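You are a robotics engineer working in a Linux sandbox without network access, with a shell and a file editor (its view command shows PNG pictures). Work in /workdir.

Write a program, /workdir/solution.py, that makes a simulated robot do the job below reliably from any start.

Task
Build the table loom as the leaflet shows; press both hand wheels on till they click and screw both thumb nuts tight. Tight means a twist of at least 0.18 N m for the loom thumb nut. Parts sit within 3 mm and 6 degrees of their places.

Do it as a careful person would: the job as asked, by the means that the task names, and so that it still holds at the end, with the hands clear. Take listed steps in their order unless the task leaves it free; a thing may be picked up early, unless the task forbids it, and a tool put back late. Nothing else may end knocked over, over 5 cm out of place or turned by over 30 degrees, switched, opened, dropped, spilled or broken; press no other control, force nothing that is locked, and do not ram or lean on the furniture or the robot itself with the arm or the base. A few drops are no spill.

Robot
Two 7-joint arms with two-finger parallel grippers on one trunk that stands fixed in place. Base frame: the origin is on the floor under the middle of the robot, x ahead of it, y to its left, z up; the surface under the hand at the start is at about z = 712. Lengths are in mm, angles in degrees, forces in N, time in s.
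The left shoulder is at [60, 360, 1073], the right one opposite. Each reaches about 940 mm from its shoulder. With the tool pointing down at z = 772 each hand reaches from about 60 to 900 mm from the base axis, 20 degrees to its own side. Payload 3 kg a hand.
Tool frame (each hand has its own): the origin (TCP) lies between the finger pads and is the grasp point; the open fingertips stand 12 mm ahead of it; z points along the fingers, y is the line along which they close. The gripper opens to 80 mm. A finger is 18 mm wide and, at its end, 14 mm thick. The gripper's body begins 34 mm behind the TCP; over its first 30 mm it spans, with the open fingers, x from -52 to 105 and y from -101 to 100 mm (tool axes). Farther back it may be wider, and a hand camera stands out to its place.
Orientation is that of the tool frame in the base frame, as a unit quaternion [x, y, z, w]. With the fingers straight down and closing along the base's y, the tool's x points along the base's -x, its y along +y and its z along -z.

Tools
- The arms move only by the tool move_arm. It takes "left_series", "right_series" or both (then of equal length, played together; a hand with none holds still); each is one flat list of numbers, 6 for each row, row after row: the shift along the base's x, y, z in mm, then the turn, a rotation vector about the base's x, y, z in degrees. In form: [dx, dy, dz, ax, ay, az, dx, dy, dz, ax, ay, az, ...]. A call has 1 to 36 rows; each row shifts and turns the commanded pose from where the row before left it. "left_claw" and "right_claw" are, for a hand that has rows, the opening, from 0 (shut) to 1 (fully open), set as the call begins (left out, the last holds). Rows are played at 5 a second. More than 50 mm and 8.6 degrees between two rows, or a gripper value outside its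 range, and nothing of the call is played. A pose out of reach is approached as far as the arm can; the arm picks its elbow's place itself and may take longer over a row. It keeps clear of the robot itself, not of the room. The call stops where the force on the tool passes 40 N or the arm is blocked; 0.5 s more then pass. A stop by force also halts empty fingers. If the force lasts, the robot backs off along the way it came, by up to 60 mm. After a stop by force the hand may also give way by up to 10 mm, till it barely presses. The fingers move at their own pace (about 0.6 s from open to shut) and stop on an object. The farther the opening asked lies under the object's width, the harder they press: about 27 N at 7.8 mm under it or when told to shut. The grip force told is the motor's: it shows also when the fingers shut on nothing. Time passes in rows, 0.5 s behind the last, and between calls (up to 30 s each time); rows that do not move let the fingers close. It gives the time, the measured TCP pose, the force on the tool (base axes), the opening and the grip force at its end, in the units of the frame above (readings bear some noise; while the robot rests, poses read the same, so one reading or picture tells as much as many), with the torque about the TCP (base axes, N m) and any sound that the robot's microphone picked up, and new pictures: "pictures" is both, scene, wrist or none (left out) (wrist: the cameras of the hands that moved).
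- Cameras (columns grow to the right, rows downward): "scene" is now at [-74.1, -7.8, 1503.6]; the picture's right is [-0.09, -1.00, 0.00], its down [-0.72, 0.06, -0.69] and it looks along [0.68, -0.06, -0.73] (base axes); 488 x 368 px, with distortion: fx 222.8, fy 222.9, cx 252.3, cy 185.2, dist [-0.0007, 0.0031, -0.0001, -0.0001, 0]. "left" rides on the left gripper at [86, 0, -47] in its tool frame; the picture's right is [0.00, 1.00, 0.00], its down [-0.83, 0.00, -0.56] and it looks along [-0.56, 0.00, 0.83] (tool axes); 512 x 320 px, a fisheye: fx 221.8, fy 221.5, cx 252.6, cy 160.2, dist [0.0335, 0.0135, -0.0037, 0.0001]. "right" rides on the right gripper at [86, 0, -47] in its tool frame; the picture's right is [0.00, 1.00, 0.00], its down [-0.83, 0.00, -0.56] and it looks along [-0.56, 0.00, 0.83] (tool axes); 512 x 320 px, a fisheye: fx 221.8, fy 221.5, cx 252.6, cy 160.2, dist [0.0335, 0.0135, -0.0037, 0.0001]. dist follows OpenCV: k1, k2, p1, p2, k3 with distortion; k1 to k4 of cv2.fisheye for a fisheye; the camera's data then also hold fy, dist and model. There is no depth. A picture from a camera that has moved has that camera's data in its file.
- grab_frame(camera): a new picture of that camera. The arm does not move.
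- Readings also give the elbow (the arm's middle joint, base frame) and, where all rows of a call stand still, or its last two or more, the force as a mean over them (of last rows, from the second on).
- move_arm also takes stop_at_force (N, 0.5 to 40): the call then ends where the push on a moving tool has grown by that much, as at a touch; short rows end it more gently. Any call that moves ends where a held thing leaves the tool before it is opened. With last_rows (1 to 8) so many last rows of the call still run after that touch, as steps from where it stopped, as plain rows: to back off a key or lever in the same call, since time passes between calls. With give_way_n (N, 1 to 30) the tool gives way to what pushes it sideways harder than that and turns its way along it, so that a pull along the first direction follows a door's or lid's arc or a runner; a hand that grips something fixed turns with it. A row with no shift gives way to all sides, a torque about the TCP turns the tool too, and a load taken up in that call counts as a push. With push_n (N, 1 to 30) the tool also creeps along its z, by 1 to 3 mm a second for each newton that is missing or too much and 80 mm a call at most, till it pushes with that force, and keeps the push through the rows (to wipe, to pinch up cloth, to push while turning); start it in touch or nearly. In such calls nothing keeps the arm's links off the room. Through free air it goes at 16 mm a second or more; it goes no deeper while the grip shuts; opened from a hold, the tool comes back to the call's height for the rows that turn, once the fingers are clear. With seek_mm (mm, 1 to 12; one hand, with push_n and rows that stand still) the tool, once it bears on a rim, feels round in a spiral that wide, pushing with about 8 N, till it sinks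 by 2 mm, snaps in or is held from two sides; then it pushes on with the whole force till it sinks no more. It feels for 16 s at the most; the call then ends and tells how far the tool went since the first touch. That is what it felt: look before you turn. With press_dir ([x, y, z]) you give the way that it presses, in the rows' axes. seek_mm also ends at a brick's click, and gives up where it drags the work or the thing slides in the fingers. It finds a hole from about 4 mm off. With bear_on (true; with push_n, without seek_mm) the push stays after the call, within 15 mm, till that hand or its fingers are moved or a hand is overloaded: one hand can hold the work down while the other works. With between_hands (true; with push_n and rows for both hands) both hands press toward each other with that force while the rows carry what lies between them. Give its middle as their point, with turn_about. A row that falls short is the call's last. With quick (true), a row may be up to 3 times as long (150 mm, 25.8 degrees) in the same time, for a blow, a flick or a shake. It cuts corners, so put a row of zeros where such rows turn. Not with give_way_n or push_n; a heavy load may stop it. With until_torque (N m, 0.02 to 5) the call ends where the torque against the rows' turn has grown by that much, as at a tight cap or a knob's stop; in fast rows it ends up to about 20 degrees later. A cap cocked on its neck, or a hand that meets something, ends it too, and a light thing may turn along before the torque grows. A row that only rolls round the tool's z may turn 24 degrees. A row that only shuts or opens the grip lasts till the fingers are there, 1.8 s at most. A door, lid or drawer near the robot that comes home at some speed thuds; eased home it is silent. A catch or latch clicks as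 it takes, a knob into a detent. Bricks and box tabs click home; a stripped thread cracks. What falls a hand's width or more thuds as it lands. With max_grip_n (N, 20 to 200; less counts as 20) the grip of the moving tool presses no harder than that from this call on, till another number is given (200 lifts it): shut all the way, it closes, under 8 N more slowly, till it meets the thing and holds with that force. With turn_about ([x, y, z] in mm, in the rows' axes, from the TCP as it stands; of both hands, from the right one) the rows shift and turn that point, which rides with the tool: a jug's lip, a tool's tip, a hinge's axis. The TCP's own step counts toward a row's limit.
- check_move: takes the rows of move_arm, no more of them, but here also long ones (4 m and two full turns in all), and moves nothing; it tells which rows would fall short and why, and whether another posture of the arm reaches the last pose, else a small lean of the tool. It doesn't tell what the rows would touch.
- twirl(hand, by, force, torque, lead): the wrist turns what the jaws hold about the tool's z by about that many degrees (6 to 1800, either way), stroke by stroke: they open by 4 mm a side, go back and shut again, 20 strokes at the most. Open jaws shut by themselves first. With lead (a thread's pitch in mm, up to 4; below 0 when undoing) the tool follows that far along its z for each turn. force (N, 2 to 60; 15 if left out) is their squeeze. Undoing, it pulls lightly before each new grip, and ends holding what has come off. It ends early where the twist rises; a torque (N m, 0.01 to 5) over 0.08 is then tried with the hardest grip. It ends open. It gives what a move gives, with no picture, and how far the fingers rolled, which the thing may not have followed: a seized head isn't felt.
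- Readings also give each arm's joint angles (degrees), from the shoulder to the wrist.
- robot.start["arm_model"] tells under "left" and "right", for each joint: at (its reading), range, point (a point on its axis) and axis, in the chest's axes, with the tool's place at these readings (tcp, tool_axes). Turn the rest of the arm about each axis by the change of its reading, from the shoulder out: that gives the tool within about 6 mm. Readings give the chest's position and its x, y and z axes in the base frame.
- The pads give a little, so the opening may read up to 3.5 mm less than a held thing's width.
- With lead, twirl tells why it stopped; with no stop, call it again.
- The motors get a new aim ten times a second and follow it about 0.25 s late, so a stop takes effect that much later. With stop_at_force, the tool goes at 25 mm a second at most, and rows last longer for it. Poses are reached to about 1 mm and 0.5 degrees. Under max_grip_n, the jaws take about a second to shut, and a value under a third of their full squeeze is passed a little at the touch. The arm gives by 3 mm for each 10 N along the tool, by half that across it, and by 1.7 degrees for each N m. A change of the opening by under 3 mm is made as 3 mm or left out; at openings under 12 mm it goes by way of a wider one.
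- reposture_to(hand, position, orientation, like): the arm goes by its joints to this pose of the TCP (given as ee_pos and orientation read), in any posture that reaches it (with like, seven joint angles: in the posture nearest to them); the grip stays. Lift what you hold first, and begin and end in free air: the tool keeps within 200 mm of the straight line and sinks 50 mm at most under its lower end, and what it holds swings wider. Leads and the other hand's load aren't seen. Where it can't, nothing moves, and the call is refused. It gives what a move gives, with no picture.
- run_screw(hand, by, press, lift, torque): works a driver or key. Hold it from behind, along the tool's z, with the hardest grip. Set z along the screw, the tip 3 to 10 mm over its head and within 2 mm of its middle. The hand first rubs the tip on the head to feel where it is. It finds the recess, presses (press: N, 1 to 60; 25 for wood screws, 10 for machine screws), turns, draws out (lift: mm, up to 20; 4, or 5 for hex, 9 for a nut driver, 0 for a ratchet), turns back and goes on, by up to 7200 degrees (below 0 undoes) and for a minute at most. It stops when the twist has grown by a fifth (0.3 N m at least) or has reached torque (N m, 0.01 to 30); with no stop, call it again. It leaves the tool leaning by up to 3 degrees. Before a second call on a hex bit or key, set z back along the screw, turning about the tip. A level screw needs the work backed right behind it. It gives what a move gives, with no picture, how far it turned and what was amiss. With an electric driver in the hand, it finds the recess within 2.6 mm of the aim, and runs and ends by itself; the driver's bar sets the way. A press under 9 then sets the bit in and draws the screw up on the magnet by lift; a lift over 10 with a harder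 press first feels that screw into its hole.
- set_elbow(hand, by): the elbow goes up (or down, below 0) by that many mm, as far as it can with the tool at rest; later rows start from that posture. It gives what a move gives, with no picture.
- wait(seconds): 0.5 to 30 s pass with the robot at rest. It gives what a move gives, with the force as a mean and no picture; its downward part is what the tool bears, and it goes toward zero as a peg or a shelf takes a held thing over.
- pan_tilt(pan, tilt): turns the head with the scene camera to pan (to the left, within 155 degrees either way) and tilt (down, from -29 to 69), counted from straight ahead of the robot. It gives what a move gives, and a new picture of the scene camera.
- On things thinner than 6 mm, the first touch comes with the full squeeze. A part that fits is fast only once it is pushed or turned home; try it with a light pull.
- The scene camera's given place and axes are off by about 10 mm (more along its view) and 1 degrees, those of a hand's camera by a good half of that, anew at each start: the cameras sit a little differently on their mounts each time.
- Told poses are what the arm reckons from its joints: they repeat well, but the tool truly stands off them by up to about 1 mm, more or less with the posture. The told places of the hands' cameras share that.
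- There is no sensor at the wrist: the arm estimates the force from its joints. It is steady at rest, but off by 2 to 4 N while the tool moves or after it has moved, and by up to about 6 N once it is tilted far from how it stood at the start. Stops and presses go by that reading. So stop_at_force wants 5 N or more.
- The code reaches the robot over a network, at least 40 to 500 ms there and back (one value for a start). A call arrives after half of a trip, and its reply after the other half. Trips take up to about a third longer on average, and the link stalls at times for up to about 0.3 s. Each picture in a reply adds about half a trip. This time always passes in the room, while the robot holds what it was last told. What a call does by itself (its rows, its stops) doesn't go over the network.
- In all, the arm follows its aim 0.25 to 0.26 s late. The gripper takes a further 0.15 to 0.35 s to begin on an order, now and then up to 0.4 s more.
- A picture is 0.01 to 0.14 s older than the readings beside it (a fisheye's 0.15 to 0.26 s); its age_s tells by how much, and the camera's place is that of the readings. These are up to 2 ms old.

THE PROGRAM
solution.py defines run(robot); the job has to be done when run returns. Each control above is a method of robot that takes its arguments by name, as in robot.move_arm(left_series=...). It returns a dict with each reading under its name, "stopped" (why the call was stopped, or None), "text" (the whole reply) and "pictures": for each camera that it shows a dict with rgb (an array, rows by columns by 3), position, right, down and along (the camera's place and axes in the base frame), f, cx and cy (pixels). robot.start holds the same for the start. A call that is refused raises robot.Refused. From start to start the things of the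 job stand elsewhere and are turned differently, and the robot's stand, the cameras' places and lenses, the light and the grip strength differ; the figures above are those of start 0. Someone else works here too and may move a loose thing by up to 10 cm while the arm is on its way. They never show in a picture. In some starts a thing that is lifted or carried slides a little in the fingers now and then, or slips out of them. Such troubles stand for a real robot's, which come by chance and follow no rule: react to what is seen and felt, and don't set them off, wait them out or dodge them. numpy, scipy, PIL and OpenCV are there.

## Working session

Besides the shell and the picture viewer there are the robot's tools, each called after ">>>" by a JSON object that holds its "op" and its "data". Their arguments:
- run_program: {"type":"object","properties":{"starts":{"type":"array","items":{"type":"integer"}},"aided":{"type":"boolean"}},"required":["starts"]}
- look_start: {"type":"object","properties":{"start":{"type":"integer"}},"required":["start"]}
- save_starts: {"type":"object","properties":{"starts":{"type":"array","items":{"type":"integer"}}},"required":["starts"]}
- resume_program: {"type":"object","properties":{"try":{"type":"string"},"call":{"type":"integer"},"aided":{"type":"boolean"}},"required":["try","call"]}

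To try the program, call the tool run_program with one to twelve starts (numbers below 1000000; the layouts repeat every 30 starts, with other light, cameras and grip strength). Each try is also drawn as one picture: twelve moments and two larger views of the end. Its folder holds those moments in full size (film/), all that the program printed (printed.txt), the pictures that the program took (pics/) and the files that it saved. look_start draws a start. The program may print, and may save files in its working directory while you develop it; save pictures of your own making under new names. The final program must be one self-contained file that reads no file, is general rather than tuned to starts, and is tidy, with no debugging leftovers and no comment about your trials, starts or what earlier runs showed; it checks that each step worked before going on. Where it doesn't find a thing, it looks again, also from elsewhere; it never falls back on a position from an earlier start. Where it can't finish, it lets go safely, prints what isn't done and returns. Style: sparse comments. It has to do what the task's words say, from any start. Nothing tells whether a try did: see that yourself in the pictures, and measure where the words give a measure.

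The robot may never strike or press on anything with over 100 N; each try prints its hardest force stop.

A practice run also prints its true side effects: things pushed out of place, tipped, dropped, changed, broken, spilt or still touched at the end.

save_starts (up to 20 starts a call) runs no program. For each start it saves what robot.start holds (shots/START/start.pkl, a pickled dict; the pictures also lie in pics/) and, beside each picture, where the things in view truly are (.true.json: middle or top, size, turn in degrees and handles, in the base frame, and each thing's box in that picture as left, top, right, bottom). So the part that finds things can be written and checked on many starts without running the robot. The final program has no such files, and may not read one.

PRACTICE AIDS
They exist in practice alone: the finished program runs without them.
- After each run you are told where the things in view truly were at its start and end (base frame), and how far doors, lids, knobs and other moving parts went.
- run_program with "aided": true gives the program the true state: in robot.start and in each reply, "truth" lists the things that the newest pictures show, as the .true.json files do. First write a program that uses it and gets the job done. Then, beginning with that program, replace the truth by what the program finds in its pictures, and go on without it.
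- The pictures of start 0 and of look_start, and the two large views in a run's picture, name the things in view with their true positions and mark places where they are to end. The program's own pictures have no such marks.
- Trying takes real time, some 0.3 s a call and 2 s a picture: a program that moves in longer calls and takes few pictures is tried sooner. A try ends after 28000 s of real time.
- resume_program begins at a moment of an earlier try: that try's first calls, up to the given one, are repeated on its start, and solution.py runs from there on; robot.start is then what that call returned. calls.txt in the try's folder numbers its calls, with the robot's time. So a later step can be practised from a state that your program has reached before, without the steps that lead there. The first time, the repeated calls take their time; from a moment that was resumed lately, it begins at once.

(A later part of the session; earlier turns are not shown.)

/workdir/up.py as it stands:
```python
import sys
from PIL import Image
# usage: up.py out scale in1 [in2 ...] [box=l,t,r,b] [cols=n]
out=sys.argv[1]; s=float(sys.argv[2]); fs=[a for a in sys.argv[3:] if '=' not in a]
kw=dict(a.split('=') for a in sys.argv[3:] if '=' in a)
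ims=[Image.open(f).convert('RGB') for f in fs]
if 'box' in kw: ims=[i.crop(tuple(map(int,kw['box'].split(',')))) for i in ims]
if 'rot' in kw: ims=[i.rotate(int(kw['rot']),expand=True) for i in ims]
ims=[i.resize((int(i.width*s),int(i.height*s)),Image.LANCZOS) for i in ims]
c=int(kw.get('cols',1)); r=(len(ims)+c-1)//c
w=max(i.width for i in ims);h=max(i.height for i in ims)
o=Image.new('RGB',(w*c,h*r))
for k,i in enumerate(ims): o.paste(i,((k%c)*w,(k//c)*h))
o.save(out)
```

```bash
cd /workdir; cat src/g_plan.py; cat dev/ld.py
```

```text
# ---------------------------------------------------------------- planning

class Seat:
    """A part's place in the kit's frame; `entry` leads from there to where the part is still free."""

    def __init__(self, kind, pose, entry, turns=(np.eye(4), turn(Z, 180))):
        self.kind, self.pose, self.entry, self.turns = kind, pose, entry, turns
        self.part, self.done = None, False

    def __str__(self):
        x, y = self.pose[:2, 3].tolist()
        words = ["near" * (-70 < x < 0), "far" * (x > 0), "left" * (y > 20), "right" * (y < -20), self.kind]
        return " ".join(filter(None, words))


def leaflet():
    across = turn(Z, 90)
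    return ([Seat("side", shift(x, 0, 0) @ across, 17 * Z) for x in (-60, 60)]
            + [Seat("beam", shift(0, y, 30), 36 * Z, [np.eye(4)]) for y in (100, -100)]
            + [Seat("key", shift(x, y, 51) @ across, 19 * Z) for y in (100, -100) for x in (60, -60)]
            + [Seat("wheel", shift(-83, y, 30), -17 * X, [turn(X, a) for a in range(-30, 31, 15)]) for y in (100, -100)]
            + [Seat("rod", shift(0, y, 42), 22 * Z) for y in (62, -62)]
            + [Seat("blue heddle", shift(0, 16, 20), 88 * Z), Seat("yellow heddle", shift(0, -16, 20), 88 * Z),
               Seat("bar", shift(0, 0, 107), 27 * Z)]
            + [Seat("nut", shift(x, 0, 124.5), 11 * Z, [turn(Z, a) for a in range(0, 360, 90)]) for x in (60, -60)]
            + [Seat("shuttle", shift(0, 0, 116.5), 11 * Z)])


def grasps(*families):
    """Tool poses in a part's frame, the widths gripped and their costs."""
    rows = [(frame @ tool((0, 0, 0), yaw, lean) @ shift(x, 0, -back), width,
             cost + (back - backs[0]) ** 2 / 40 + abs(x) / 5)
            for frame, width, leans, backs, asides, cost in families
            for yaw, lean, back, x in itertools.product((0, 180), leans, backs, asides)]
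    return [np.array(column) for column in zip(*rows)]


SLIGHT, ROUND = range(-30, 31, 10), range(-180, 180, 15)
GRASPS = {
    "side": grasps((shift(0, 0, 92), 12, SLIGHT[1:-1], [0, 3], [0], 0)),
    "beam": grasps(*[(shift(x, 0, 0), 25, SLIGHT, [3, 6], [0], abs(x) / 20) for x in (0, -25, 25)]),
    "rod": grasps(*[(shift(x, 0, 0) @ turn(X, roll), 15.5, SLIGHT, [6, 7.5, 9], [0], abs(roll) / 15 + abs(x) / 20)
                    for roll in (0, -5, 5, -9, 9) for x in (0, -25, 25)]),
    "blue heddle": grasps((shift(0, 0, 76), 9.4, SLIGHT[1:-1], [0], [0], 0)),
    "key": grasps((shift(0, 0, 5), 18.4, ROUND, [2, 5, 8], [0], 0),
                  (shift(0, 0, 6) @ turn(Z, 90), 26, ROUND, [2, 5, 8, 11], [0], 0.3),
                  (turn(X, 90), 26, ROUND, [3, 6, 9], [0], 0.8)),
    "wheel": grasps((np.eye(4), 39, ROUND, [2, 5, 8], [0], 0)),
    "bar": grasps(*[(shift(x, 0, 0), 52, SLIGHT, [3, 6, 9], [0], abs(x) / 15) for x in (0, -25, 25)]),
    "nut": grasps(*[(shift(0, 0, 2) @ turn(Z, yaw), 24, leans, backs, asides, 0) for yaw in range(0, 180, 20)
                    for leans, backs, asides in ((ROUND, [5, 8, 11], [0]), (ROUND[10:15], [8, 11], [-4, 4]))]),
    "shuttle": grasps(*[(shift(x, 0, 0), 22, ROUND[8:17], [6, 9, 12], [0], abs(x) / 12) for x in (0, -12, 12)],
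                      (turn(X, 90), 16.5, ROUND, [4, 8], [0], 0.5), (turn(X, 180), 22, SLIGHT, [6, 9], [0], 0)),
}
GRASPS["yellow heddle"] = GRASPS["blue heddle"]
# By how much the closing fingers may roll and turn a thing on the ground.
SKEWS = {"key": ([0, -10, 10], [0, -12, 12, -24, 24]), "nut": ([0, -8, 8, -15, 15], [0]),
         "shuttle": ([0, -10, 10, -20, 20], [0, -20, 20, -38, 38, -50, 50]),
         "beam": ([0, -12, 12], [0, -20, 20]), "rod": ([0], [0, -20, 20]), "bar": ([0, -10, 10], [0])}

HAND = Boxes.around(mirrored([box(9, (0, 14), (-6, 12)), box(10, (1, 20), (-15, -6)), box(10.5, (1, 26), (-35, -15))], 1)
                    + [box(22, 103, (-48, -33)), box(28, 103, (-60, -48)), box(34, 104, (-110, -60)),
                       box((-54, -28), 17, (-80, -43)), box((70, 107), 17, (-80, -41)), box((30, 102), 17, (-125, -65)),
                       box(52, 52, (-260, -110)), box(95, 95, (-400, -230))])
JAWS = np.array([Y] * 3 + [-Y] * 3 + [0 * Y] * 8) / 2


def clearance(boxes, poses, obstacles, openings=None):
    """For each pose how far the boxes keep from the obstacles."""
    poses, gaps = np.array(poses), [np.zeros(0)]
    centres = boxes.centre + np.zeros((len(poses), 1, 1))
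    if openings is not None:
        centres = centres + JAWS * np.reshape(openings, (-1, 1, 1))
    for k in range(0, len(poses), 60):
        R, p = poses[k:k + 60, :3, :3], poses[k:k + 60, None, :3, 3]
        group = Boxes((centres[k:k + 60] @ R.transpose(0, 2, 1) + p).reshape(-1, 3),
                      (R[:, None] @ boxes.axes).reshape(-1, 3, 3), np.tile(boxes.half, (len(R), 1)))
        gaps.append(group.gaps(obstacles, 16.0).reshape(len(R), -1).min(1))
    return np.concatenate(gaps)


def leaning(poses):
    return np.degrees(np.arccos(np.clip(-poses[..., 2, 2], -1, 1)))


class Move:
    """One pick and place: `reach` and `hold` are tool poses in the thing's frame before and after the fingers shut."""

    def __init__(self, cost, arm, reach, hold, width, opening, goal, seat):
        self.cost, self.arm, self.reach, self.hold = cost, arm, reach, hold
        self.width, self.opening, self.goal, self.seat = width, opening, goal, seat


class Scene:
    """What is known to stand where, and what the arms can do among it."""

    def __init__(self, kit, arms):
        self.kit, self.arms, self.seats = kit, arms, leaflet()
        self.mat, self.base = Thing("mat", kit, MAT), Thing("base", kit, BASE)
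        self.holders = [Thing("holder", kit, shape) for shape in HOLDERS]
        self.parts = [Thing(kind, kit @ pose) for kind, pose in NESTS]
        self.room = [Thing("table", kit, TABLE)]

    def move_kit(self, move):
        self.kit = move @ self.kit
        for thing in [self.mat, self.base] + self.standing():
            thing.pose = move @ thing.pose

    def standing(self, but=None):
        held = [arm.load for arm in self.arms]
        return self.holders + [t for t in self.parts if t is not but and t not in held]

    def screens(self, but=None):
        return [self.base] + self.standing(but) + self.room[1:]

    def obstacles(self, but=None, until=None):
        """Boxes around everything, with the loom built up to a seat if one is given."""
        coming = self.seats[:self.seats.index(until)] if until else []
        ghosts = [Thing(s.kind, self.kit @ s.pose) for s in coming if not s.part and s.kind != until.kind]
        return Boxes.join([t.boxes for t in [self.mat, self.room[0]] + self.screens(but) + ghosts])

    def strain(self, poses, openings, obstacles, least=0.5):
        """For each arm and tool pose how awkward it is; infinite where it can't be had."""
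        openings = np.broadcast_to(openings, len(poses))
        cost = np.full((len(self.arms), len(poses)), np.inf)
        i = np.nonzero((leaning(poses) < 66) & (openings < 80.1))[0]
        gap = np.full(len(i), np.inf)
        for lift in (0, 35):
            gap = np.minimum(gap, clearance(HAND, shift(0, 0, lift) @ poses[i], obstacles, openings[i]))
            i, gap = i[gap > least], gap[gap > least]
        for k, arm in enumerate(self.arms if len(i) else []):
            margin = arm.chain.solve(poses[i])[1]
            ease = (leaning(poses[i]) / 45) ** 2 + 3 / (gap + 0.5) + 5 / (np.abs(margin) + 1)
            cost[k, i] = np.where(margin > 1.5, ease, np.inf)
        return cost

    def pickups(self, thing, until=None):
        """For each arm and grasp the least cost of taking the thing, with the reach and the opening for that."""
        holds, widths, costs = GRASPS[thing.kind]
        obstacles, plain = self.obstacles(thing, until), shift(-thing.middle) @ thing.pose @ holds
        across = unit(np.cross(plain[:, :3, 1], Z))
        cost = np.full((len(self.arms), len(holds)), np.inf)
        reach, opening = np.zeros(cost.shape + (4, 4)), np.zeros(cost.shape)
        for roll, skew, play in itertools.product(*SKEWS.get(thing.kind, ([0], [0])), (16, 7)):
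            poses = plain.copy()
            poses[:, :3] = Rotation.from_rotvec(np.radians(roll) * across).as_matrix() @ plain[:, :3]
            poses = shift(thing.middle) @ turn(Z, skew) @ poses
            slant = np.radians(np.hypot(roll, skew))
            breadth = (widths + 18 * np.sin(slant)) / np.cos(slant) + play
            extra = costs + abs(skew) / 18 + abs(roll) / 10 + (16 - play) / 12
            i = np.nonzero(extra + (leaning(poses) / 45) ** 2 < np.minimum(cost.min() + 2.2, cost.min(0) - 0.3))[0]
            total = np.full(cost.shape, np.inf)
            total[:, i] = self.strain(poses[i], breadth[i], obstacles) + extra[i]
            k, g = np.nonzero(total < cost)
            cost[k, g], reach[k, g], opening[k, g] = total[k, g], inv(thing.pose) @ poses[g], breadth[g]
        return cost, reach, opening

    def free_places(self, thing):
        """Roomy places on the mat that the loom won't crowd, the handiest first."""
        places = lattice(np.arange(-170, 41, 15), np.arange(-325, 326, 15), MAT_Z).reshape(-1, 3)
        places = places[(places[:, 0] < -140) | (np.abs(places[:, 1]) > 220)]
        posts = Boxes.around([box(1, 1, (0, 40)) + p for p in places]).at(self.kit)
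        room = posts.gaps(Boxes.join([t.boxes for t in self.screens(thing)]), 42.0)
        merit, chosen = room - np.abs(apply(self.kit, places)[:, 1] + 100) / 30 - places[:, 0] / 30, []
        for i in np.argsort(-merit):
            if all(norm(places[i] - p) > 120 for p in chosen):
                chosen.append(places[i])
        return chosen[:4]

    def stopovers(self, thing, place, up):
        """Poses in the kit's frame that set the thing down at a free place."""
        poses = [turn(Z, yaw) @ upright(up) for yaw in range(0, 360, 30)]
        poses = np.array([shift(place - Z * apply(T, thing.shape.corners)[:, 2].min()) @ T for T in poses])
        gaps = clearance(thing.shape.boxes, self.kit @ poses, Boxes.join([t.boxes for t in self.screens(thing)]))
        return poses[gaps > 8]

    def plan(self, thing, seats, aside=False):
        """The first move on the thing's cheapest way to one of the seats; with `aside`, on a way with a stopover."""
        (cost, reach, opening), (holds, widths, costs) = self.pickups(thing), GRASPS[thing.kind]
        obstacles, moves = self.obstacles(thing, seats[0]), []

        def offer(goal, seat, rest):
            k, g = np.unravel_index((cost + rest).argmin(), cost.shape)
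            if np.isfinite(cost[k, g] + rest[k, g]) and not (aside and seat):
                moves.append(Move(cost[k, g] + rest[k, g], self.arms[k], reach[k, g], holds[g], widths[g], opening[k, g],
                                  goal, seat))
            return rest

        onward = np.min([offer(s.pose @ T, s, self.strain(self.kit @ s.pose @ T @ holds, widths + RELEASE, obstacles))
                         for s in seats for T in s.turns], 0)
        lying = max(np.vstack([np.eye(3), -np.eye(3)]), key=lambda up: up @ thing.pose[2, :3])
        ups = [Z] + ([] if lying[2] > 0 else [X, Y] if lying[2] < 0 else [lying])
        detour = 1.5 + 2 * thing.handled
        for place, (level, up) in itertools.product(self.free_places(thing), enumerate(ups)):
            if all(m.cost > cost.min() + (detour + 3.5) * (1 + level) for m in moves) and np.isfinite(cost.min()):
                for goal in self.stopovers(thing, place, up):
                    there = self.strain(self.kit @ goal @ holds, widths + 14, obstacles)
                    onward = np.minimum(onward, offer(goal, None, there + detour + (there + costs + onward).min()))
        return min(moves, key=lambda m: m.cost, default=None)

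    def viewpoints(self, thing, taken, distances):
        """Arms and tool poses for a look at the thing from a new side, the best first."""
        choices = list(itertools.product(range(-180, 180, 30), (8, 30, 50), distances))
        poses = np.array([facing(thing.middle, *c) for c in choices])
        cost = self.strain(poses, 80.0, self.obstacles(), 12)
        probes = thing.middle + np.vstack([np.eye(3), -np.eye(3)[:2]]) * min(thing.shape.radius * 0.6, 12)
        screens = [t for t in self.screens(thing) if norm(t.middle - thing.middle) < t.shape.radius + 150]
        for j in np.nonzero(np.isfinite(cost).any(0))[0]:
            eye = apply(poses[j], EYE)
            hidden = np.any([t.hides(eye, probes, 0) for t in screens] + [np.zeros(5, bool)], 0).mean()
            new = min([angle(eye - thing.middle, view.eye - thing.middle) for view in taken] + [55])
            cost[:, j] += 5 * hidden - new / 16 + choices[j][2] / 70
            cost[:, j] += [norm(step(arm.aim, poses[j]) * (1, 1, 1, 3, 3, 3)) / 700 for arm in self.arms]
        order = np.dstack(np.unravel_index(np.argsort(cost, None), cost.shape))[0]
        return [(self.arms[k], poses[j]) for k, j in order if np.isfinite(cost[k, j])]

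    def press_postures(self, wheel):
        """Ways for one hand to hold the far side by its post while the other's fingertips touch the wheel."""
        obstacles = self.obstacles(self.seats[1].part)
        holds = np.array([self.kit @ tool((60, 0, 93), yaw, lean) for yaw in (90, -90) for lean in range(-30, 31, 10)])
        face, presses = apply(inv(self.kit), wheel.middle) - 9 * X, []
        for roll, lean, yaw in itertools.product(range(-45, 46, 15), (15, 30, 45), range(-180, 180, 15)):
            T = turn(X, roll) @ turn(Y, -lean) @ tool((0, 0, 0), yaw)
            tips = apply(T, box(9, 14, (12,)))
            weight = np.exp(2 * (tips[:, 0] - tips[:, 0].max()))
            presses.append(self.kit @ shift(face - (tips[:, 0].max(), *(weight @ tips / weight.sum())[1:])) @ T)
        presses = np.array(presses)
        hold_cost = self.strain(holds, 30.0, obstacles)
        press_cost = self.strain(shift(-6 * self.kit[:3, 0]) @ presses, 0.0, obstacles, 4.5) - (leaning(presses) / 55) ** 2
        ways = []
        for h, p in ((0, 1), (1, 0)):
            i, j = np.nonzero(np.isfinite(hold_cost[h]))[0], np.nonzero(np.isfinite(press_cost[p]))[0]
            if len(i) and len(j):
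                a, b = self.arms[h].chain.balls(holds[i]), self.arms[p].chain.balls(presses[j])
                for m, own in zip(i, a):
                    apart = (norm(own[:, None, :3] - b[:, None, :, :3]) - own[:, None, 3] - b[:, None, :, 3]).min((1, 2))
                    cost = hold_cost[h, m] + press_cost[p, j] + np.maximum(70 - apart, 0) ** 2 / 800
                    ways += [(cost[n], self.arms[h], holds[m], self.arms[p], presses[j[n]]) for n in np.argsort(cost)[:2]]
        return [way[1:] for way in sorted(ways, key=lambda w: w[0])]


RELEASE = 7.0
import os,glob,pickle,time,sys; os.chdir('/workdir')
for f in sorted(glob.glob('src/*.py'))+['dev/am.py']: exec(compile(open(f).read(),f,'exec'))
np.set_printoptions(precision=2,suppress=True,linewidth=170)
def save(n,im): cv2.imwrite(n,np.ascontiguousarray(im[...,::-1]))
def tile(ims,cols):
    w=max(i.shape[1] for i in ims);h=max(i.shape[0] for i in ims); r=(len(ims)+cols-1)//cols
    o=np.zeros((h*r,w*cols,3),np.uint8)
    for k,i in enumerate(ims): o[(k//cols)*h:(k//cols)*h+i.shape[0],(k%cols)*w:(k%cols)*w+i.shape[1]]=i
    return o
def spose(s):
    st=s['state']; n=s['cam']; T=shift(st[n+'_ee_pos']); T[:3,:3]=Rotation.from_quat(st[n+'_orientation']).as_matrix(); return T
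def mkview(s,offset=np.eye(4),cast=np.zeros(3)): return View(s,offset,cast,fingers(spose(s),s['state'][s['cam']+'_width']))
def draw(v,things,others=(),sc=2,gamma=.75,most=4000):
    im=cv2.resize((255*(v.image/255.)**gamma).astype(np.uint8),None,fx=sc,fy=sc,interpolation=cv2.INTER_CUBIC)
    if things:
        e=Edges(v,things,others,most)
        for u,r in zip((e.pixel+.5)*sc,e.rim):
            if sc>3: cv2.circle(im,(int(u[0]),int(u[1])),1,(0,255,0) if r else (255,0,255),-1)
            else: im[int(u[1]),int(u[0])]=(0,255,0) if r else (255,0,255)
    return im
def crop(v,things,others=(),sc=4,r=45,c=None):
    im=draw(v,things,others,sc); u=(v.project(things[0].middle if c is None else c)+.5)*sc
    return cv2.getRectSubPix(im,(2*r*sc,2*r*sc),(round(float(u[0]))-.5,round(float(u[1]))-.5))[::-1,::-1]
I=np.eye(4)
def kitthings(K): return [t.at(K@t.pose) for t in [Thing('mat',I,MAT),Thing('base',I,BASE)]+[Thing('holder',I,h) for h in HOLDERS]+[Thing(k,T) for k,T in NESTS]]
def survey14(n):
    d=f'runs/014_start{n}'; cal=pickle.load(open('dev/cal14.pkl','rb')); S=pickle.load(open(d+'/shots.pkl','rb')); V=[]
    for h in('left','right'):
        v=[mkview(s,cal[d,h][0]) for s in S if s['cam']==h]; c=colour_cast(v)
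        for x in v: x.cast=c
        V+=v
    tr=list({(t['name'],tuple(t['centre'])):t for s in S[1:] for t in s['truth']}.values())
    return V,stepped(cal[d,'left'][1],step(cal[d,'left'][1],cal[d,'right'][1])/2),tr
N14=(0,1,2,3,4,5,9,13,15,18,20,25)
class FakeRobot:
    def __init__(s,n): s.start=pickle.load(open(f'shots/{n}/start.pkl','rb'))
def mkarms(n=0):
    L=Link(FakeRobot(n)); return [Arm(L,'left'),Arm(L,'right')]
def desc(m,th,sc):
    if not m: return 'NONE'
    A=th.pose@m.reach; B=sc.kit@m.goal@m.hold; c=m.arm.chain
    return '%s c%.1f w%d o%d pick(l%d y%d m%d) put(l%d y%d m%d) hold%s %s'%(m.arm.name[0],m.cost,m.width,m.opening,leaning(A),c.split(A)[1],c.solve([A])[1][0],leaning(B),c.split(B)[1],c.solve([B])[1][0],m.hold[:3,3].round(),m.seat or ('stage',m.goal[:3,3].round().tolist(),round(angle(m.goal[:3,2],Z))))
```

```bash
cd /workdir; cat dev/t14.py dev/t5.py dev/t10.py dev/x8.py dev/am.py; ls runs | tail -30
```

```text
exec(open('/workdir/dev/ld.py').read())
# planner on true poses of all layouts
import json
V,K0,tr=survey14(0); B0=bystanders(V,K0,kitthings(K0)[2:])
for n in [int(a) for a in sys.argv[1:]] or range(30):
    tr=list({(t['name'],tuple(t['centre'])):t for f in glob.glob(f'shots/{n}/pics/*.true.json') for t in json.load(open(f))['things']}.values())
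    K=shift(715,-110-{4:100,13:100,21:100,23:50}.get(n,0),732); sc=Scene(K,mkarms(n))
    if n in N14: V,K1,_=survey14(n); sc.room+=bystanders(V,K1,sc.standing())
    else: sc.room+=[b.at(shift(18*(i==0),0,0)@K@inv(K0)@b.pose) for i,b in enumerate(B0)]
    L=[]
    for t in tr:
        k=[k for k in('key','nut','shuttle') if k in t['name']]
        if not k: continue
        P=shift(t['centre'])@turn(Z,t['yaw'])
        if t['tilt']>80: P=P@(turn(X,90) if t['foot_top_z'][1]-t['foot_top_z'][0]<20 else turn(X,90)@turn(Z,90))
        elif t['tilt']>30 and k[0]=='key': P=P@turn(Y,t['tilt'])
        elif t['tilt']>5:
            c=apply(inv(K),t['centre']); d=[-X,X,-Y][int(np.argmin(np.abs([c[0]+205,c[0]-105,c[1]+380])))]; P=shift(t['centre'])@turn(np.cross(Z,d),t['tilt'])@turn(Z,t['yaw'])
        L.append(Thing(k[0],P))
    sc.parts+=L; t0=time.time()
    def do(th,S,tag):
        for k in range(3):
            m=sc.plan(th,S or [s for s in sc.seats if s.kind==th.kind],not S)
            if not m or m.cost>(5.8 if m.seat else 7) or tag and th.middle[0]>800: print(n,tag,th.kind,th.middle.round(),round(angle(th.pose[:3,2],Z)),desc(m,th,sc))
            if not m: return
            th.pose=K@m.goal; th.handled=True
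            if m.seat or not S: return m.seat
    for th in L:
        s=[s for s in sc.seats if s.kind==th.kind][0]; c=apply(inv(K),th.middle)
        if c[0]>-150 and abs(c[1])<230:
            a,b=sc.pickups(th)[0].min(),sc.pickups(th,s)[0].min()
            if a>5 and c[0]>0:
                H=[h for h in sc.parts if 'heddle' in h.kind]
                for h in H: h.pose=h.pose@shift(-55,0,0)
                a2=sc.pickups(th)[0].min(); print(n,'slide',a,a2)
                if a2<a-1:
                    a=a2; blk=[t for t in L if t.boxes.gaps(Boxes.join([h.boxes for h in H])).min()<6]
                    for h in H: h.pose=h.pose@shift(55,0,0)
                    for t in blk: do(t,[],'clear')
                    for h in H: h.pose=h.pose@shift(-55,0,0)
                else:
                    for h in H: h.pose=h.pose@shift(55,0,0)
            if b>a+1.5: do(th,[],'early')
    for s in sc.seats[:15]+sc.seats[16:]:
      while not s.part:
        free=[x for x in sc.seats if x.kind==s.kind and not x.part]
        th=max([t for t in sc.parts if t.kind==s.kind and t not in [x.part for x in sc.seats]],key=lambda t:t.middle[1])
        r=do(th,free if s.kind=='key' else [s],'') or s
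        r.part=th; th.pose=K@r.pose
    print(n,'%.0fs'%(time.time()-t0))
exec(open('/workdir/dev/ld.py').read())
I=np.eye(4)
TH=[Thing('mat',I,MAT),Thing('base',I,BASE)]+[Thing('holder',I,h) for h in HOLDERS]+[Thing(k,T) for k,T in NESTS]
out={}
for d in sorted(glob.glob('runs/014_*')):
    S=pickle.load(open(d+'/shots.pkl','rb')); K=S[0]['K']
    for h in('left','right'):
        V=[mkview(s) for s in S if s['cam']==h]; t=time.time()
        off,kit,sup=calibrate(V,TH,K); out[d,h]=(off,kit)
        print(d[9:],h,step(I,off),step(I,kit),round(sup,2),round(time.time()-t,1),DBG[0].round(1))
pickle.dump(out,open('dev/cal14.pkl','wb'))
exec(open('/workdir/dev/ld.py').read())
ims=[]
for n in [int(a) for a in sys.argv[2:]] or N14:
    V,K,tr=survey14(n); W=kitthings(K)[2:]
    for kind in sys.argv[1].split(','):
        T=[t for t in tr if kind in t['name']]
        for b,p in spots(kind,V,K,W)[:{'key':5,'nut':3,'shuttle':2}[kind]]:
            t0=time.time()
            vs=sorted([v for v in V if v.sees(p[None,None],W)[1].all()],key=lambda v:norm(v.eye-p))[:3]
            if not vs: print(n,kind,b,p,'unseen'); continue
            F=identify(kind,p,vs,K,W); th=F[0][1]; t=min(T,key=lambda t:norm(t['centre']-p))
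            alt=[f for f in F if angle(f[1].pose[:3,2],th.pose[:3,2])>25 or (kind!='nut' and 25<angle(f[1].pose[:3,0],th.pose[:3,0])<155)]
            print(n,kind,'%.2f'%b,len(vs),np.array(F[0][2:]),'gap %.2f'%(F[0][0]-alt[0][0] if alt else 9),(th.middle-t['centre']).round(1),'tilt %d/%d yaw %d/%d'%(angle(th.pose[:3,2],Z),t['tilt'],heading(th.pose[:3,0])%180,t['yaw']%180),'%.1fs'%(time.time()-t0))
            ims+=[crop(v,[th],W,sc=3,r=25) for v in (vs*2)[:2]]
save('tmp/a.png',tile(ims,10))
SURVEY=[(-60,340,0,12,250),(-60,230,-75,52,265),(-70,270,60,45,265),(50,190,10,25,245),(-100,90,0,10,225),(70,40,-20,50,270),(20,20,-90,28,225),(-130,110,-150,30,245)]
def run(robot):
    e=Ex(robot); l,r=e.l,e.r
    K,sc=find_mat([View(p) for p in robot.start['pictures'].values()],712)
    e.shots.append(dict(tag='kit',K=K,cam=None,start={k:v for k,v in robot.start.items()}))
    r.go(tool([420,-540,1000]))
    for a,s in((l,1),(r,-1)):
        for x,y,yaw,t,d in SURVEY:
            T=K@facing([x,s*y,0],s*yaw,t,d); back=unit((a.chain.point[0]-T[:3,3])*[1,1,0])
            C=[shift(back*k)@T for k in range(0,200,20)]; m=a.chain.solve(C)[1]; T=C[int(np.argmax(m>5))]
            a.go(T,rest=2); e.rep(a,'s'); e.shot(a,'survey')
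        a.go(tool([420,s*540,1000]))
AM={'left': {'at': [12.68, 0.67, 5.46, 127.46, -0.08, 51.87, 18.15], 'range': [[-164.0, 164.0], [-99.0, 99.0], [-164.0, 164.0], [6.0, 174.0], [-164.0, 164.0], [-33.0, 179.0], [-209.0, 119.0]], 'point': [[60.0, 360.0, 0.0], [60.0, 360.0, 0.0], [63.6, 359.2, 316.0], [142.0, 333.5, 315.0], [477.4, 223.5, 142.9], [477.4, 223.5, 142.9], [561.0, 196.0, 35.9]], 'axis': [[0.0, 0.0, -1.0], [0.2194, 0.9756, 0.0], [-0.0113, 0.0025, -0.9999], [0.3112, 0.9503, -0.0011], [-0.7474, 0.2455, 0.6173], [0.312, 0.9501, 0.0], [-0.0001, 0.0001, 1.0]], 'slides': [False, False, False, False, False, False, False], 'tcp': [561.0, 196.0, -64.1], 'tool_axes': [[-1.0, 0.0005, -0.0001], [0.0005, 1.0, -0.0001], [0.0001, -0.0001, -1.0]]}, 'right': {'at': [6.22, -12.81, 6.97, 134.81, 1.84, 57.91, 12.02], 'range': [[-164.0, 164.0], [-99.0, 99.0], [-164.0, 164.0], [6.0, 174.0], [-164.0, 164.0], [-33.0, 179.0], [-209.0, 119.0]], 'point': [[60.0, -360.0, 0.0], [60.0, -360.0, 0.0], [-9.7, -367.6, 308.1], [68.6, -349.0, 326.3], [429.1, -269.3, 192.2], [429.1, -269.3, 192.2], [515.2, -250.9, 85.2]], 'axis': [[0.0, 0.0, 1.0], [-0.1084, 0.9941, 0.0], [-0.2204, -0.024, 0.9751], [-0.2252, 0.9739, -0.0269], [0.8286, 0.177, -0.5311], [-0.2087, 0.978, 0.0002], [0.0, 0.0002, -1.0]], 'slides': [False, False, False, False, False, False, False], 'tcp': [515.2, -250.9, -14.8], 'tool_axes': [[-1.0, -0.0004, 0.0], [-0.0004, 1.0, 0.0002], [0.0, 0.0002, -1.0]]}}
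004_start0
005_start0
006_start0
007_start22
008_start22
009_start22
010_start22
011_start22
012_start22
013_start22
014_start0
014_start1
014_start13
014_start15
014_start18
014_start2
014_start20
014_start25
014_start3
014_start4
014_start5
014_start9
```

```bash
cd /workdir; cat dev/x3.py dev/x4.py dev/x5.py dev/x6.py dev/x7.py; ls start0/pics runs/014_start0 runs/014_start0/pics
```

```text
def run(robot):
    robot.start.setdefault('arm_model',AM)
    e=Ex(robot); l,r=e.l,e.r
    LO=shift(715,-110,732)
    for y0,y1 in((-284,-100),(-344,100)):
        g=tool([0,0,3],0,10)
        e.pick(r,shift(580,y0,738)@g,46,'wheel')
        G=LO@shift(-83,y1,30.5)@turn(X,-np.sign(y1)*28)@g
        if y1>0: G=shift(0,1.5,0)@G
        P=shift(-16,0,0)@G
        e.over(r,P); r.settle(P); e.rep(r,'wheel before'); e.shot(r,'wheel before',['wheel','beam'])
        r.go(shift(16,0,0)@r.aim,pace=2,stop_at_force=5); e.rep(r,'wheel touch'); e.shot(r,'wheel touch',['wheel','beam','side'])
        r.grip(52); r.go(shift(-25,0,0)@r.aim); r.go(shift(0,0,60)@r.aim); e.shot(r,'wheel on',['wheel','beam','side'])
        if y1<0:
            hold,press=r,l
            H=LO@tool([20,y1,34],0,0); PP=LO@shift(-83-9-16,y1+4,38)@turn(X,-25)@tool([0,0,0],0,30)
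        else:
            hold,press=l,r
            H=LO@shift(20,y1,30)@turn(X,-15)@tool([0,0,4],0,0); PP=LO@shift(-83-9-16,y1,36)@tool([0,0,0],0,25)
            e.over(r,tool([500,-200,900]))
        e.over(hold,H,opening=40); hold.settle(H); hold.grip(0); e.rep(hold,'hold')
        e.over(press,shift(-10,0,0)@PP,opening=0,z=880); e.rep(press,'press at'); print(step(press.pose,PP),press.reading('joint angles'))
        press.go(shift(20,0,0)@press.aim,pace=3,stop_at_force=5); e.rep(press,'press touch')
        e.shot(hold,'hold',['wheel','beam','side']);e.shot(press,'press')
        for k in range(14):
            dh=float(np.clip(H[0,3]-hold.pose[0,3],-1,1))-0.3
            rr=e.L.call('move_arm',**{press.name+'_series':[1,0,0,0,0,0],hold.name+'_series':[dh,0,0,0,0,0]})
            press.aim=shift(1,0,0)@press.aim; hold.aim=shift(dh,0,0)@hold.aim
            e.rep(press,'  push'); print('        hold',hold.pose[:3,3],hold.force,hold.aim[0,3])
            if press.force[0]<-32 or 'click' in rr['text'] or rr['stopped']: break
        print({k:v for k,v in rr.items() if not k.startswith(('left','right','truth','text'))})
        e.shot(hold,'wheel pushed',['wheel','beam','side'])
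        a,b=(press.pose-press.aim)[0,3],(hold.pose-hold.aim)[0,3]
        e.L.call('move_arm',**{press.name+'_series':[a/3,0,0,0,0,0]*3,hold.name+'_series':[b/3,0,0,0,0,0]*3}); press.aim=press.pose; hold.aim=hold.pose
        press.go(shift(-25,0,0)@press.aim); e.rep(hold,'hold end'); hold.grip(40)
        press.go(shift(-40,0,120)@press.aim); hold.go(shift(0,0,100)@hold.aim); e.shot(hold,'wheel done',['wheel','beam','side'])
        e.over(l,tool([450,400,1000]),900)
def presser(K,y,roll,lean,yaw):
    T=turn(X,roll)@turn(Y,-lean)@tool([0,0,0],yaw); tip=apply(T,box(9,14,(12,))); w=np.exp((tip[:,0]-tip[:,0].max())/.5); c=w@tip/w.sum(); c[0]=tip[:,0].max()
    return K@shift(np.array([-92,y,30])-c)@T
def run(robot):
    robot.start.setdefault('arm_model',AM)
    e=Ex(robot); l,r=e.l,e.r
    LO=shift(715,-110,732)
    e.over(r,tool([500,-420,950]))
    g=tool([0,0,8],0,20)
    g=tool([-1,0,3],0,20)
    e.pick(r,shift(580,-344,738)@g,46,'wheel')
    G=LO@shift(-83,100,30.5)@g
    P=shift(-16,0,0)@G
    e.over(r,shift(0,0,60)@P); r.go(P,pace=10); r.settle(P); e.rep(r,'wheel before'); e.shot(r,'wheel before',['wheel','beam'])
    r.go(shift(16,0,0)@r.aim,pace=2,stop_at_force=5); e.rep(r,'wheel touch'); e.shot(r,'wheel touch',['wheel','beam','side'])
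    r.grip(52); r.go(shift(-25,0,0)@r.aim); r.go(shift(0,0,60)@r.aim); e.shot(r,'wheel on',['wheel','beam','side'])
    H=LO@tool([60,0,92],90,-25)
    e.over(r,shift(0,0,50)@H,opening=35); r.go(H,pace=10); r.settle(H); r.grip(0); e.rep(r,'hold')
    for y,how in((-100,(-15,45,180)),(100,(0,30,-60))):
        PP=presser(LO,y,*how)
        e.over(l,shift(-50,20,40)@PP,opening=0,z=860); l.go(shift(-8,0,0)@PP,pace=10); l.settle(shift(-8,0,0)@PP); e.rep(l,'press at'); print(step(l.pose,PP),l.reading('joint angles'))
        if norm(step(l.pose,PP))>12: return
        e.shot(l,'press',['wheel','beam','side'])
        l.go(shift(5,0,0)@l.aim)
        for k in range(20):
            l.go(shift(1,0,0)@l.aim)
            e.rep(l,'  push'); print('        hold',r.pose[:3,3],r.force)
            if l.force[0]<-30 or 'click' in e.L.state['text'] or e.L.state['stopped']: break
        e.shot(l,'wheel pushed',['wheel','beam','side']); e.shot(r,'wheel pushed',['wheel','beam','side'])
        l.go(shift(-25,0,0)@l.aim,pace=5); l.go(shift(-40,20,40)@l.aim)
    e.over(l,tool([450,400,1000]),900)
    r.grip(35); r.go(shift(0,0,60)@r.aim,pace=15); e.over(r,tool([620,-110,900])); e.shot(r,'end',['wheel','beam','side','key'])
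def run(robot):
    robot.start.setdefault('arm_model',AM)
    e=Ex(robot); l,r=e.l,e.r
    LO=shift(717.4,-111,732)
    for y0,y1 in((-404,62),(-454,-62)):
        g=tool([0,0,5],0,0)
        e.pick(r,shift(737,y0,726)@turn(X,-12)@g,30,'rod')
        e.place(r,LO@shift(0,y1,43)@g,22,'rod',22,['rod'])
    for y0,y1 in((60,-16),(115,16)):
        g=tool([0,0,76],0,10)
        a=l if y0==115 or True else r
        e.over(r,tool([500,-420,950]))
        e.pick(a,shift(741,y0,718)@g,30,'heddle')
        e.place(a,LO@shift(0,y1,22)@g,86,'heddle',20,['heddle'],1000)
    e.over(l,tool([450,400,1000]),1000)
    g=tool([0,0,3],0,0)
    e.pick(r,shift(544.3,-81,731)@turn(Z,90)@g,66,'bar')
    e.place(r,LO@shift(0,0,107)@g,27,'bar',66,['bar','side'])
    e.pick(r,shift(525,-459,724.5)@tool([0,0,7.5],90),40,'nut')
    G=LO@shift(-60,0,123+6.5+4)@tool([0,0,7.5],20)
    e.over(r,G); r.settle(G); e.shot(r,'nut over',['nut'])
    r.go(shift(0,0,-16)@r.aim,pace=1.5,stop_at_force=5); e.rep(r,'nut down'); e.shot(r,'nut down',['nut'])
    for k in range(5):
        e.L.call('twirl',hand='right',by=720,force=15,torque=0.25,lead=1.0); e.rep(r,'twirl'); r.aim=r.pose
        print({k:v for k,v in e.L.state.items() if not k.startswith(('left','right','truth','text','pictures','arm_model','chest'))})
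        e.shot(r,'twirled',['nut','bar'])
        if e.L.state['stopped']: break
def true(e,a,name):
    e.shot(a,'look',[name]); t=[t for t in e.shots[-1]['truth'] if name in t['name']][0]
    return shift(t['centre'])@turn(Z,t['yaw'])
def run(robot):
    robot.start.setdefault('arm_model',AM)
    e=Ex(robot); l,r=e.l,e.r
    LO=shift(717.6,-109,732)
    e.over(l,tool([450,400,1000]),1000)
    g=tool([0,0,3],0,0)
    e.over(r,tool([544,-80,860],90)); B=true(e,r,'bar')
    e.pick(r,B@turn(Z,90)@g,66,'bar')
    e.place(r,LO@shift(0,0,107)@g,27,'bar',66,['bar','side'])
    e.over(r,tool([560,-430,850],20)); N=true(e,r,'nut'); e.over(r,tool(N[:3,3]+[0,0,60],90),800); N=true(e,r,'nut')
    e.pick(r,shift(N[0,3],N[1,3],724.5)@tool([0,0,7.5],90),40,'nut')
    G=LO@shift(-60,0,123+6.5+4)@tool([0,0,7.5],20)
    e.over(r,G); r.settle(G); e.shot(r,'nut over',['nut','side'])
    r.go(shift(0,0,-16)@r.aim,pace=1.5,stop_at_force=5); e.rep(r,'nut down'); e.shot(r,'nut down',['nut'])
    for k in range(5):
        rr=e.L.call('twirl',hand='right',by=540,force=15,torque=0.25,lead=1.0); e.rep(r,'twirl'); r.aim=r.pose
        e.shot(r,'twirled',['nut','bar'])
        if e.L.state['stopped']: break
def true(e,a,name):
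    e.shot(a,'look',[name]); t=[t for t in e.shots[-1]['truth'] if name in t['name']][0]
    return shift(t['centre'])@turn(Z,t['yaw'])
def run(robot):
    robot.start.setdefault('arm_model',AM)
    e=Ex(robot); l,r=e.l,e.r
    LO=shift(717.6,-109,732)
    e.L.call('wait',seconds=2); N=true(e,r,'nut')
    e.pick(r,shift(N[0,3],N[1,3],724.5)@tool([0,0,7.5],90),40,'nut')
    G=LO@shift(-60,0,123+6.5+4)@tool([0,0,7.5],20)
    e.over(r,G); r.settle(G); e.shot(r,'nut over',['nut','side'])
    r.go(shift(0,0,-16)@r.aim,pace=1.5,stop_at_force=5); e.rep(r,'nut down'); e.shot(r,'nut down',['nut'])
    for k in range(5):
        rr=e.L.call('twirl',hand='right',by=540,force=15,torque=0.25,lead=1.0); e.rep(r,'twirl'); r.aim=r.pose
        e.shot(r,'twirled',['nut','bar'])
        if e.L.state['stopped']: break
runs/014_start0:
calls.txt
film
film.png
pics
printed.txt
shots.pkl
solution.py

runs/014_start0/pics:
000_left.json
000_left.png
000_right.json
000_right.png
000_scene.json
000_scene.png
004_left.json
004_left.png
006_left.json
006_left.png
009_left.json
009_left.png
011_left.json
011_left.png
014_left.json
014_left.png
016_left.json
016_left.png
019_left.json
019_left.png
021_left.json
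021_left.png
025_right.json
025_right.png
028_right.json
028_right.png
031_right.json
031_right.png
033_right.json
033_right.png
036_right.json
036_right.png
038_right.json
038_right.png
041_right.json
041_right.png
043_right.json
043_right.png

start0/pics:
000_left.json
000_left.png
000_right.json
000_right.png
000_scene.json
000_scene.png
```

View /workdir/start0/pics/000_scene.png

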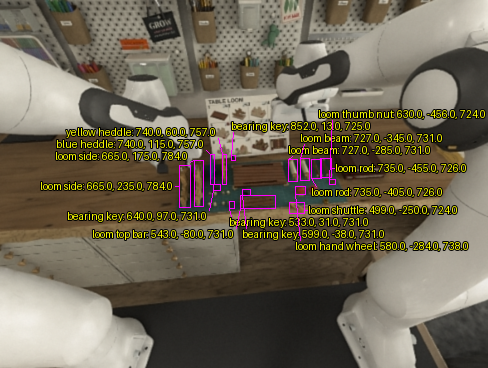

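```bash
cd /workdir; ls -t tmp | head -60; cat dev/x0.py; cat runs/010_start22/printed.txt | cut -c1-220 | head -80
```

```text
o2.txt
o1.txt
a.png
b.png
col.pkl
c.png
import pickle
np.set_printoptions(precision=1,suppress=True,linewidth=150)
class Ex:
    def __init__(s,robot):
        s.L=Link(robot); s.l=Arm(s.L,'left'); s.r=Arm(s.L,'right'); s.shots=[]
    def shot(s,a,tag,names=()):
        r=s.L.call('grab_frame',camera=a.name); p=r['pictures'][a.name]
        s.shots.append(dict(p,tag=tag,cam=a.name,truth=r.get('truth'),state={k:v for k,v in s.L.state.items() if k not in('pictures','truth','arm_model')}))
        pickle.dump(s.shots,open('shots.pkl','wb'))
        for t in r.get('truth') or []:
            if any(n in t['name'] for n in names): print('   T',t['name'],t['centre'],t['yaw'],t['tilt'],t['foot_top_z'])
    def rep(s,a,tag):
        extra=[l for l in s.L.state['text'].split('\n') if not l.startswith(('time','left_','right_','chest','head','left joints','right joints'))]
        print(tag,a.pose[:3,3],'F',a.force,'M',a.reading('ft_torque').tolist(),'w',a.width,a.reading('gripper_force'),'t',s.L.state['time'],extra)
    def over(s,a,T,z=930,**k):
        up=a.aim.copy(); up[2,3]=max(z,up[2,3]); o=T.copy(); o[2,3]=z
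        st=a.go(up,o,T,**k)
        if st: s.rep(a,'STOP')
    def pick(s,a,G,op,tag):
        s.over(a,shift(0,0,40)@G,opening=op); a.go(G,pace=15); a.settle(G); s.rep(a,tag+' at'); a.grip(0); s.rep(a,tag+' shut')
        a.go(shift(0,0,30)@G,pace=10); s.rep(a,tag+' lifted')
    def place(s,a,G,h,tag,op,names=(),z=960,F=8):
        s.over(a,shift(0,0,h)@G,z); a.settle(shift(0,0,h)@G); s.rep(a,tag+' over'); s.shot(a,tag+' over',names)
        a.go(shift(0,0,-h-4)@a.aim,pace=3,stop_at_force=F); s.rep(a,tag+' down'); print('    miss',step(G,a.pose))
        a.grip(op); a.go(shift(0,0,60)@a.aim,pace=20); s.shot(a,tag+' done',names)
wheel at [ 579.1 -343.7  740.9] F [-0.4  0.9  1.3] M [-0.08, 0.01, -0.17] w 46.0 0.1 t 232.4 []
wheel shut [ 579.2 -343.8  740.9] F [-0.9  0.9  1.2] M [-0.08, -0.04, -0.17] w 39.1 42.9 t 234.3 []
wheel lifted [ 578.8 -343.7  770.8] F [-1.1  0.8  0.4] M [-0.13, -0.02, -0.13] w 39.1 42.8 t 235.9 []
wheel before [615.1 -10.1 765.5] F [-1.7 -0.7  1.8] M [0.04, -0.12, -0.16] w 39.1 42.9 t 242.8 []
   T loom beam [708.0, -10.0, 762.0] -90.0 90 [747.0, 777.0]
   T loom beam [709.0, -210.0, 762.0] -90.0 90 [747.0, 777.0]
   T loom hand wheel [632.0, -210.0, 761.0] -90.0 90 [735.0, 788.0]
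wheel touch [631.3 -10.7 765.6] F [-1.3  0.7  0. ] M [-0.21, -0.14, -0.12] w 39.1 42.2 t 245.6 []
   T loom side [655.0, -110.0, 788.0] -90.0 0 [722.0, 855.0]
   T loom side [775.0, -111.0, 788.0] 90.0 0 [722.0, 855.0]
   T loom beam [709.0, -10.0, 762.0] -90.0 90 [747.0, 778.0]
   T loom beam [709.0, -210.0, 762.0] -90.0 90 [747.0, 777.0]
   T loom hand wheel [632.0, -210.0, 761.0] -90.0 90 [735.0, 788.0]
   T loom side [655.0, -110.0, 788.0] -90.0 0 [722.0, 855.0]
   T loom side [775.0, -111.0, 788.0] 90.0 0 [722.0, 855.0]
   T loom beam [709.0, -10.0, 762.0] -90.0 90 [747.0, 777.0]
   T loom beam [709.0, -210.0, 762.0] -90.0 90 [747.0, 777.0]
   T loom hand wheel [632.0, -210.0, 761.0] -90.0 90 [735.0, 788.0]
hold [ 774.7 -110.   823.9] F [-0.5 -0.7  2. ] M [0.01, 0.07, 0.02] w 12.0 42.3 t 263.6 []
press at [ 599.9 -209.4  764. ] F [ 0.6  0.1 -1.2] M [0.15, 0.35, -0.16] w 0.0 30.0 t 276.7 []
[ 8.3 -0.1  0.   0.3 -0.3  0.1] [ 40.1  60.3   8.9  78.  -96.1  26.7 -46.5]
   T loom side [655.0, -110.0, 788.0] -90.0 0 [722.0, 855.0]
   T loom side [775.0, -111.0, 789.0] 90.0 0 [722.0, 855.0]
   T loom beam [708.0, -10.0, 762.0] -90.0 90 [747.0, 777.0]
   T loom beam [708.0, -211.0, 762.0] -90.0 90 [747.0, 777.0]
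   T loom hand wheel [632.0, -210.0, 761.0] -90.0 90 [735.0, 788.0]
  push [ 606.5 -209.5  764. ] F [ 0.4  0.  -1.4] M [0.16, 0.28, -0.15] w 0.0 30.3 t 279.1 []
        hold [ 774.7 -110.   823.9] [ 0.1 -0.1  1.7]
  push [ 607.4 -209.8  763.8] F [ 0.4  0.5 -1.4] M [0.1, 0.32, -0.23] w 0.0 30.7 t 280.1 []
        hold [ 774.7 -110.   823.9] [-0.9  0.5  3.2]
  push [ 608.4 -209.8  764. ] F [ 0.5  0.6 -1.4] M [0.08, 0.35, -0.24] w 0.0 30.2 t 281.1 []
        hold [ 774.7 -110.1  823.9] [-1.4  0.2  4.1]
  push [ 609.5 -209.9  763.9] F [ 0.   0.8 -1. ] M [0.04, 0.3, -0.23] w 0.0 30.3 t 282.1 []
        hold [ 774.7 -110.1  823.9] [-1.5  0.6  3.6]
  push [ 610.2 -209.   763.9] F [ 0.2  0.4 -1.2] M [0.04, 0.35, -0.25] w 0.0 30.5 t 283.1 []
        hold [ 774.9 -110.   823.9] [-0.7 -0.3  4.1]
  push [ 610.3 -209.4  763.9] F [-2.3  0.4 -1.6] M [0.07, 0.33, -0.22] w 0.0 30.3 t 284.0 []
        hold [ 774.9 -110.   823.9] [ 0.7 -1.4  3.4]
  push [ 610.5 -210.3  763.9] F [-3.7  0.4 -1.4] M [0.01, 0.38, -0.23] w 0.0 30.2 t 285.0 []
        hold [ 774.9 -110.   823.9] [ 1.6 -0.4  2.5]
  push [ 610.9 -210.6  764. ] F [-5.7  0.  -1.5] M [0.03, 0.35, -0.16] w 0.0 29.7 t 286.0 []
        hold [ 774.9 -109.8  823.9] [1.8 0.2 2.2]
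  push [ 610.9 -210.5  763.9] F [-5.5  0.  -1.5] M [0.01, 0.33, -0.16] w 0.0 30.1 t 287.0 []
        hold [ 774.9 -109.9  823.9] [1.9 0.1 2.3]
  push [ 611.7 -210.1  763.8] F [-5.9 -0.1 -1.1] M [0.05, 0.39, -0.19] w 0.0 29.7 t 288.0 []
        hold [ 775.1 -109.6  823.9] [2.  0.6 2.3]
  push [ 611.9 -211.1  764.1] F [-7.4  0.1 -1.3] M [0.06, 0.4, -0.25] w 0.0 30.0 t 289.0 []
        hold [ 775.1 -109.7  823.9] [2.7 0.8 2.3]
  push [ 611.9 -211.5  763.8] F [-9.3  0.1 -1.3] M [0.01, 0.39, -0.27] w 0.0 30.3 t 289.9 []
        hold [ 775.1 -109.7  823.9] [2.7 0.8 2.3]
  push [ 612.  -211.6  763.3] F [-11.3   0.   -1. ] M [0.01, 0.46, -0.2] w 0.0 30.2 t 290.9 []
        hold [ 775.2 -109.7  823.9] [3.2 1.  2.3]
  push [ 612.3 -212.1  764.1] F [-12.6   0.2  -0.9] M [0.03, 0.44, -0.2] w 0.0 30.1 t 291.9 []
        hold [ 775.2 -109.7  823.9] [3.7 1.2 2.3]
  push [ 612.3 -212.3  763.3] F [-14.4   0.4  -1. ] M [0.04, 0.42, -0.2] w 0.0 30.1 t 292.9 []
        hold [ 775.4 -109.7  824.1] [4.2 1.4 2.3]
  push [ 612.5 -213.1  763.3] F [-16.1   0.3  -1.3] M [0.1, 0.43, -0.2] w 0.0 30.5 t 293.9 []
        hold [ 775.4 -109.7  824.1] [4.8 1.5 2.3]
  push [ 612.8 -212.9  763.4] F [-16.2   0.2  -1.5] M [0.1, 0.44, -0.2] w 0.0 30.0 t 294.9 []
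        hold [ 775.5 -109.7  824.1] [5.  1.6 2.3]
  push [ 614.4 -213.2  763.7] F [-17.3   0.5  -1.4] M [0.12, 0.42, -0.27] w 0.0 30.2 t 295.9 ['heard: snap']
        hold [ 776.1 -109.5  824. ] [4.7 1.5 1.2]
  push [ 614.4 -213.1  762.8] F [-17.7   0.2  -1. ] M [0.11, 0.42, -0.2] w 0.0 30.6 t 296.8 []
        hold [ 776.1 -109.5  824.1] [4.6 1.5 1.2]
  push [ 614.7 -213.5  762.7] F [-18.9   0.   -1.1] M [0.14, 0.43, -0.19] w 0.0 30.2 t 297.8 []
        hold [ 776.3 -109.5  824.1] [5.5 1.6 1.2]
   T loom side [657.0, -111.0, 788.0] -89.0 0 [722.0, 855.0]
   T loom side [777.0, -110.0, 789.0] 91.0 1 [722.0, 855.0]
   T loom beam [709.0, -10.0, 762.0] -90.0 90 [747.0, 777.0]
   T loom beam [712.0, -211.0, 762.0] -90.0 90 [747.0, 777.0]
   T loom hand wheel [638.0, -211.0, 762.0] -90.0 90 [736.0, 788.0]
   T loom side [657.0, -111.0, 788.0] -89.0 0 [722.0, 855.0]
   T loom side [777.0, -110.0, 789.0] 91.0 1 [722.0, 855.0]
   T loom beam [709.0, -10.0, 762.0] -90.0 90 [747.0, 777.0]
   T loom beam [712.0, -211.0, 762.0] -90.0 90 [747.0, 777.0]
   T loom hand wheel [638.0, -211.0, 762.0] -90.0 90 [736.0, 788.0]
press at [595.1  -9.7 763.3] F [ 1.  -1.5 -1. ] M [0.18, 0.36, 0.02] w 0.0 30.2 t 312.7 []
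[ 7.5  0.5  0.8 -0.1  0.   0.1] [ 29.3  42.8   3.3 107.7 -80.3  17.4  46.7]
   T loom side [657.0, -111.0, 788.0] -89.0 0 [722.0, 855.0]
   T loom side [776.0, -110.0, 789.0] 90.0 1 [722.0, 855.0]
```

```bash
cd /workdir; python3 up.py tmp/a.png 1 runs/014_start0/pics/0{04,06,09,11,14,16,19,21}_left.png runs/014_start0/pics/0{25,28,31,33,36,38,41,43}_right.png cols=4 rot=180
```

```text
(no output)
```

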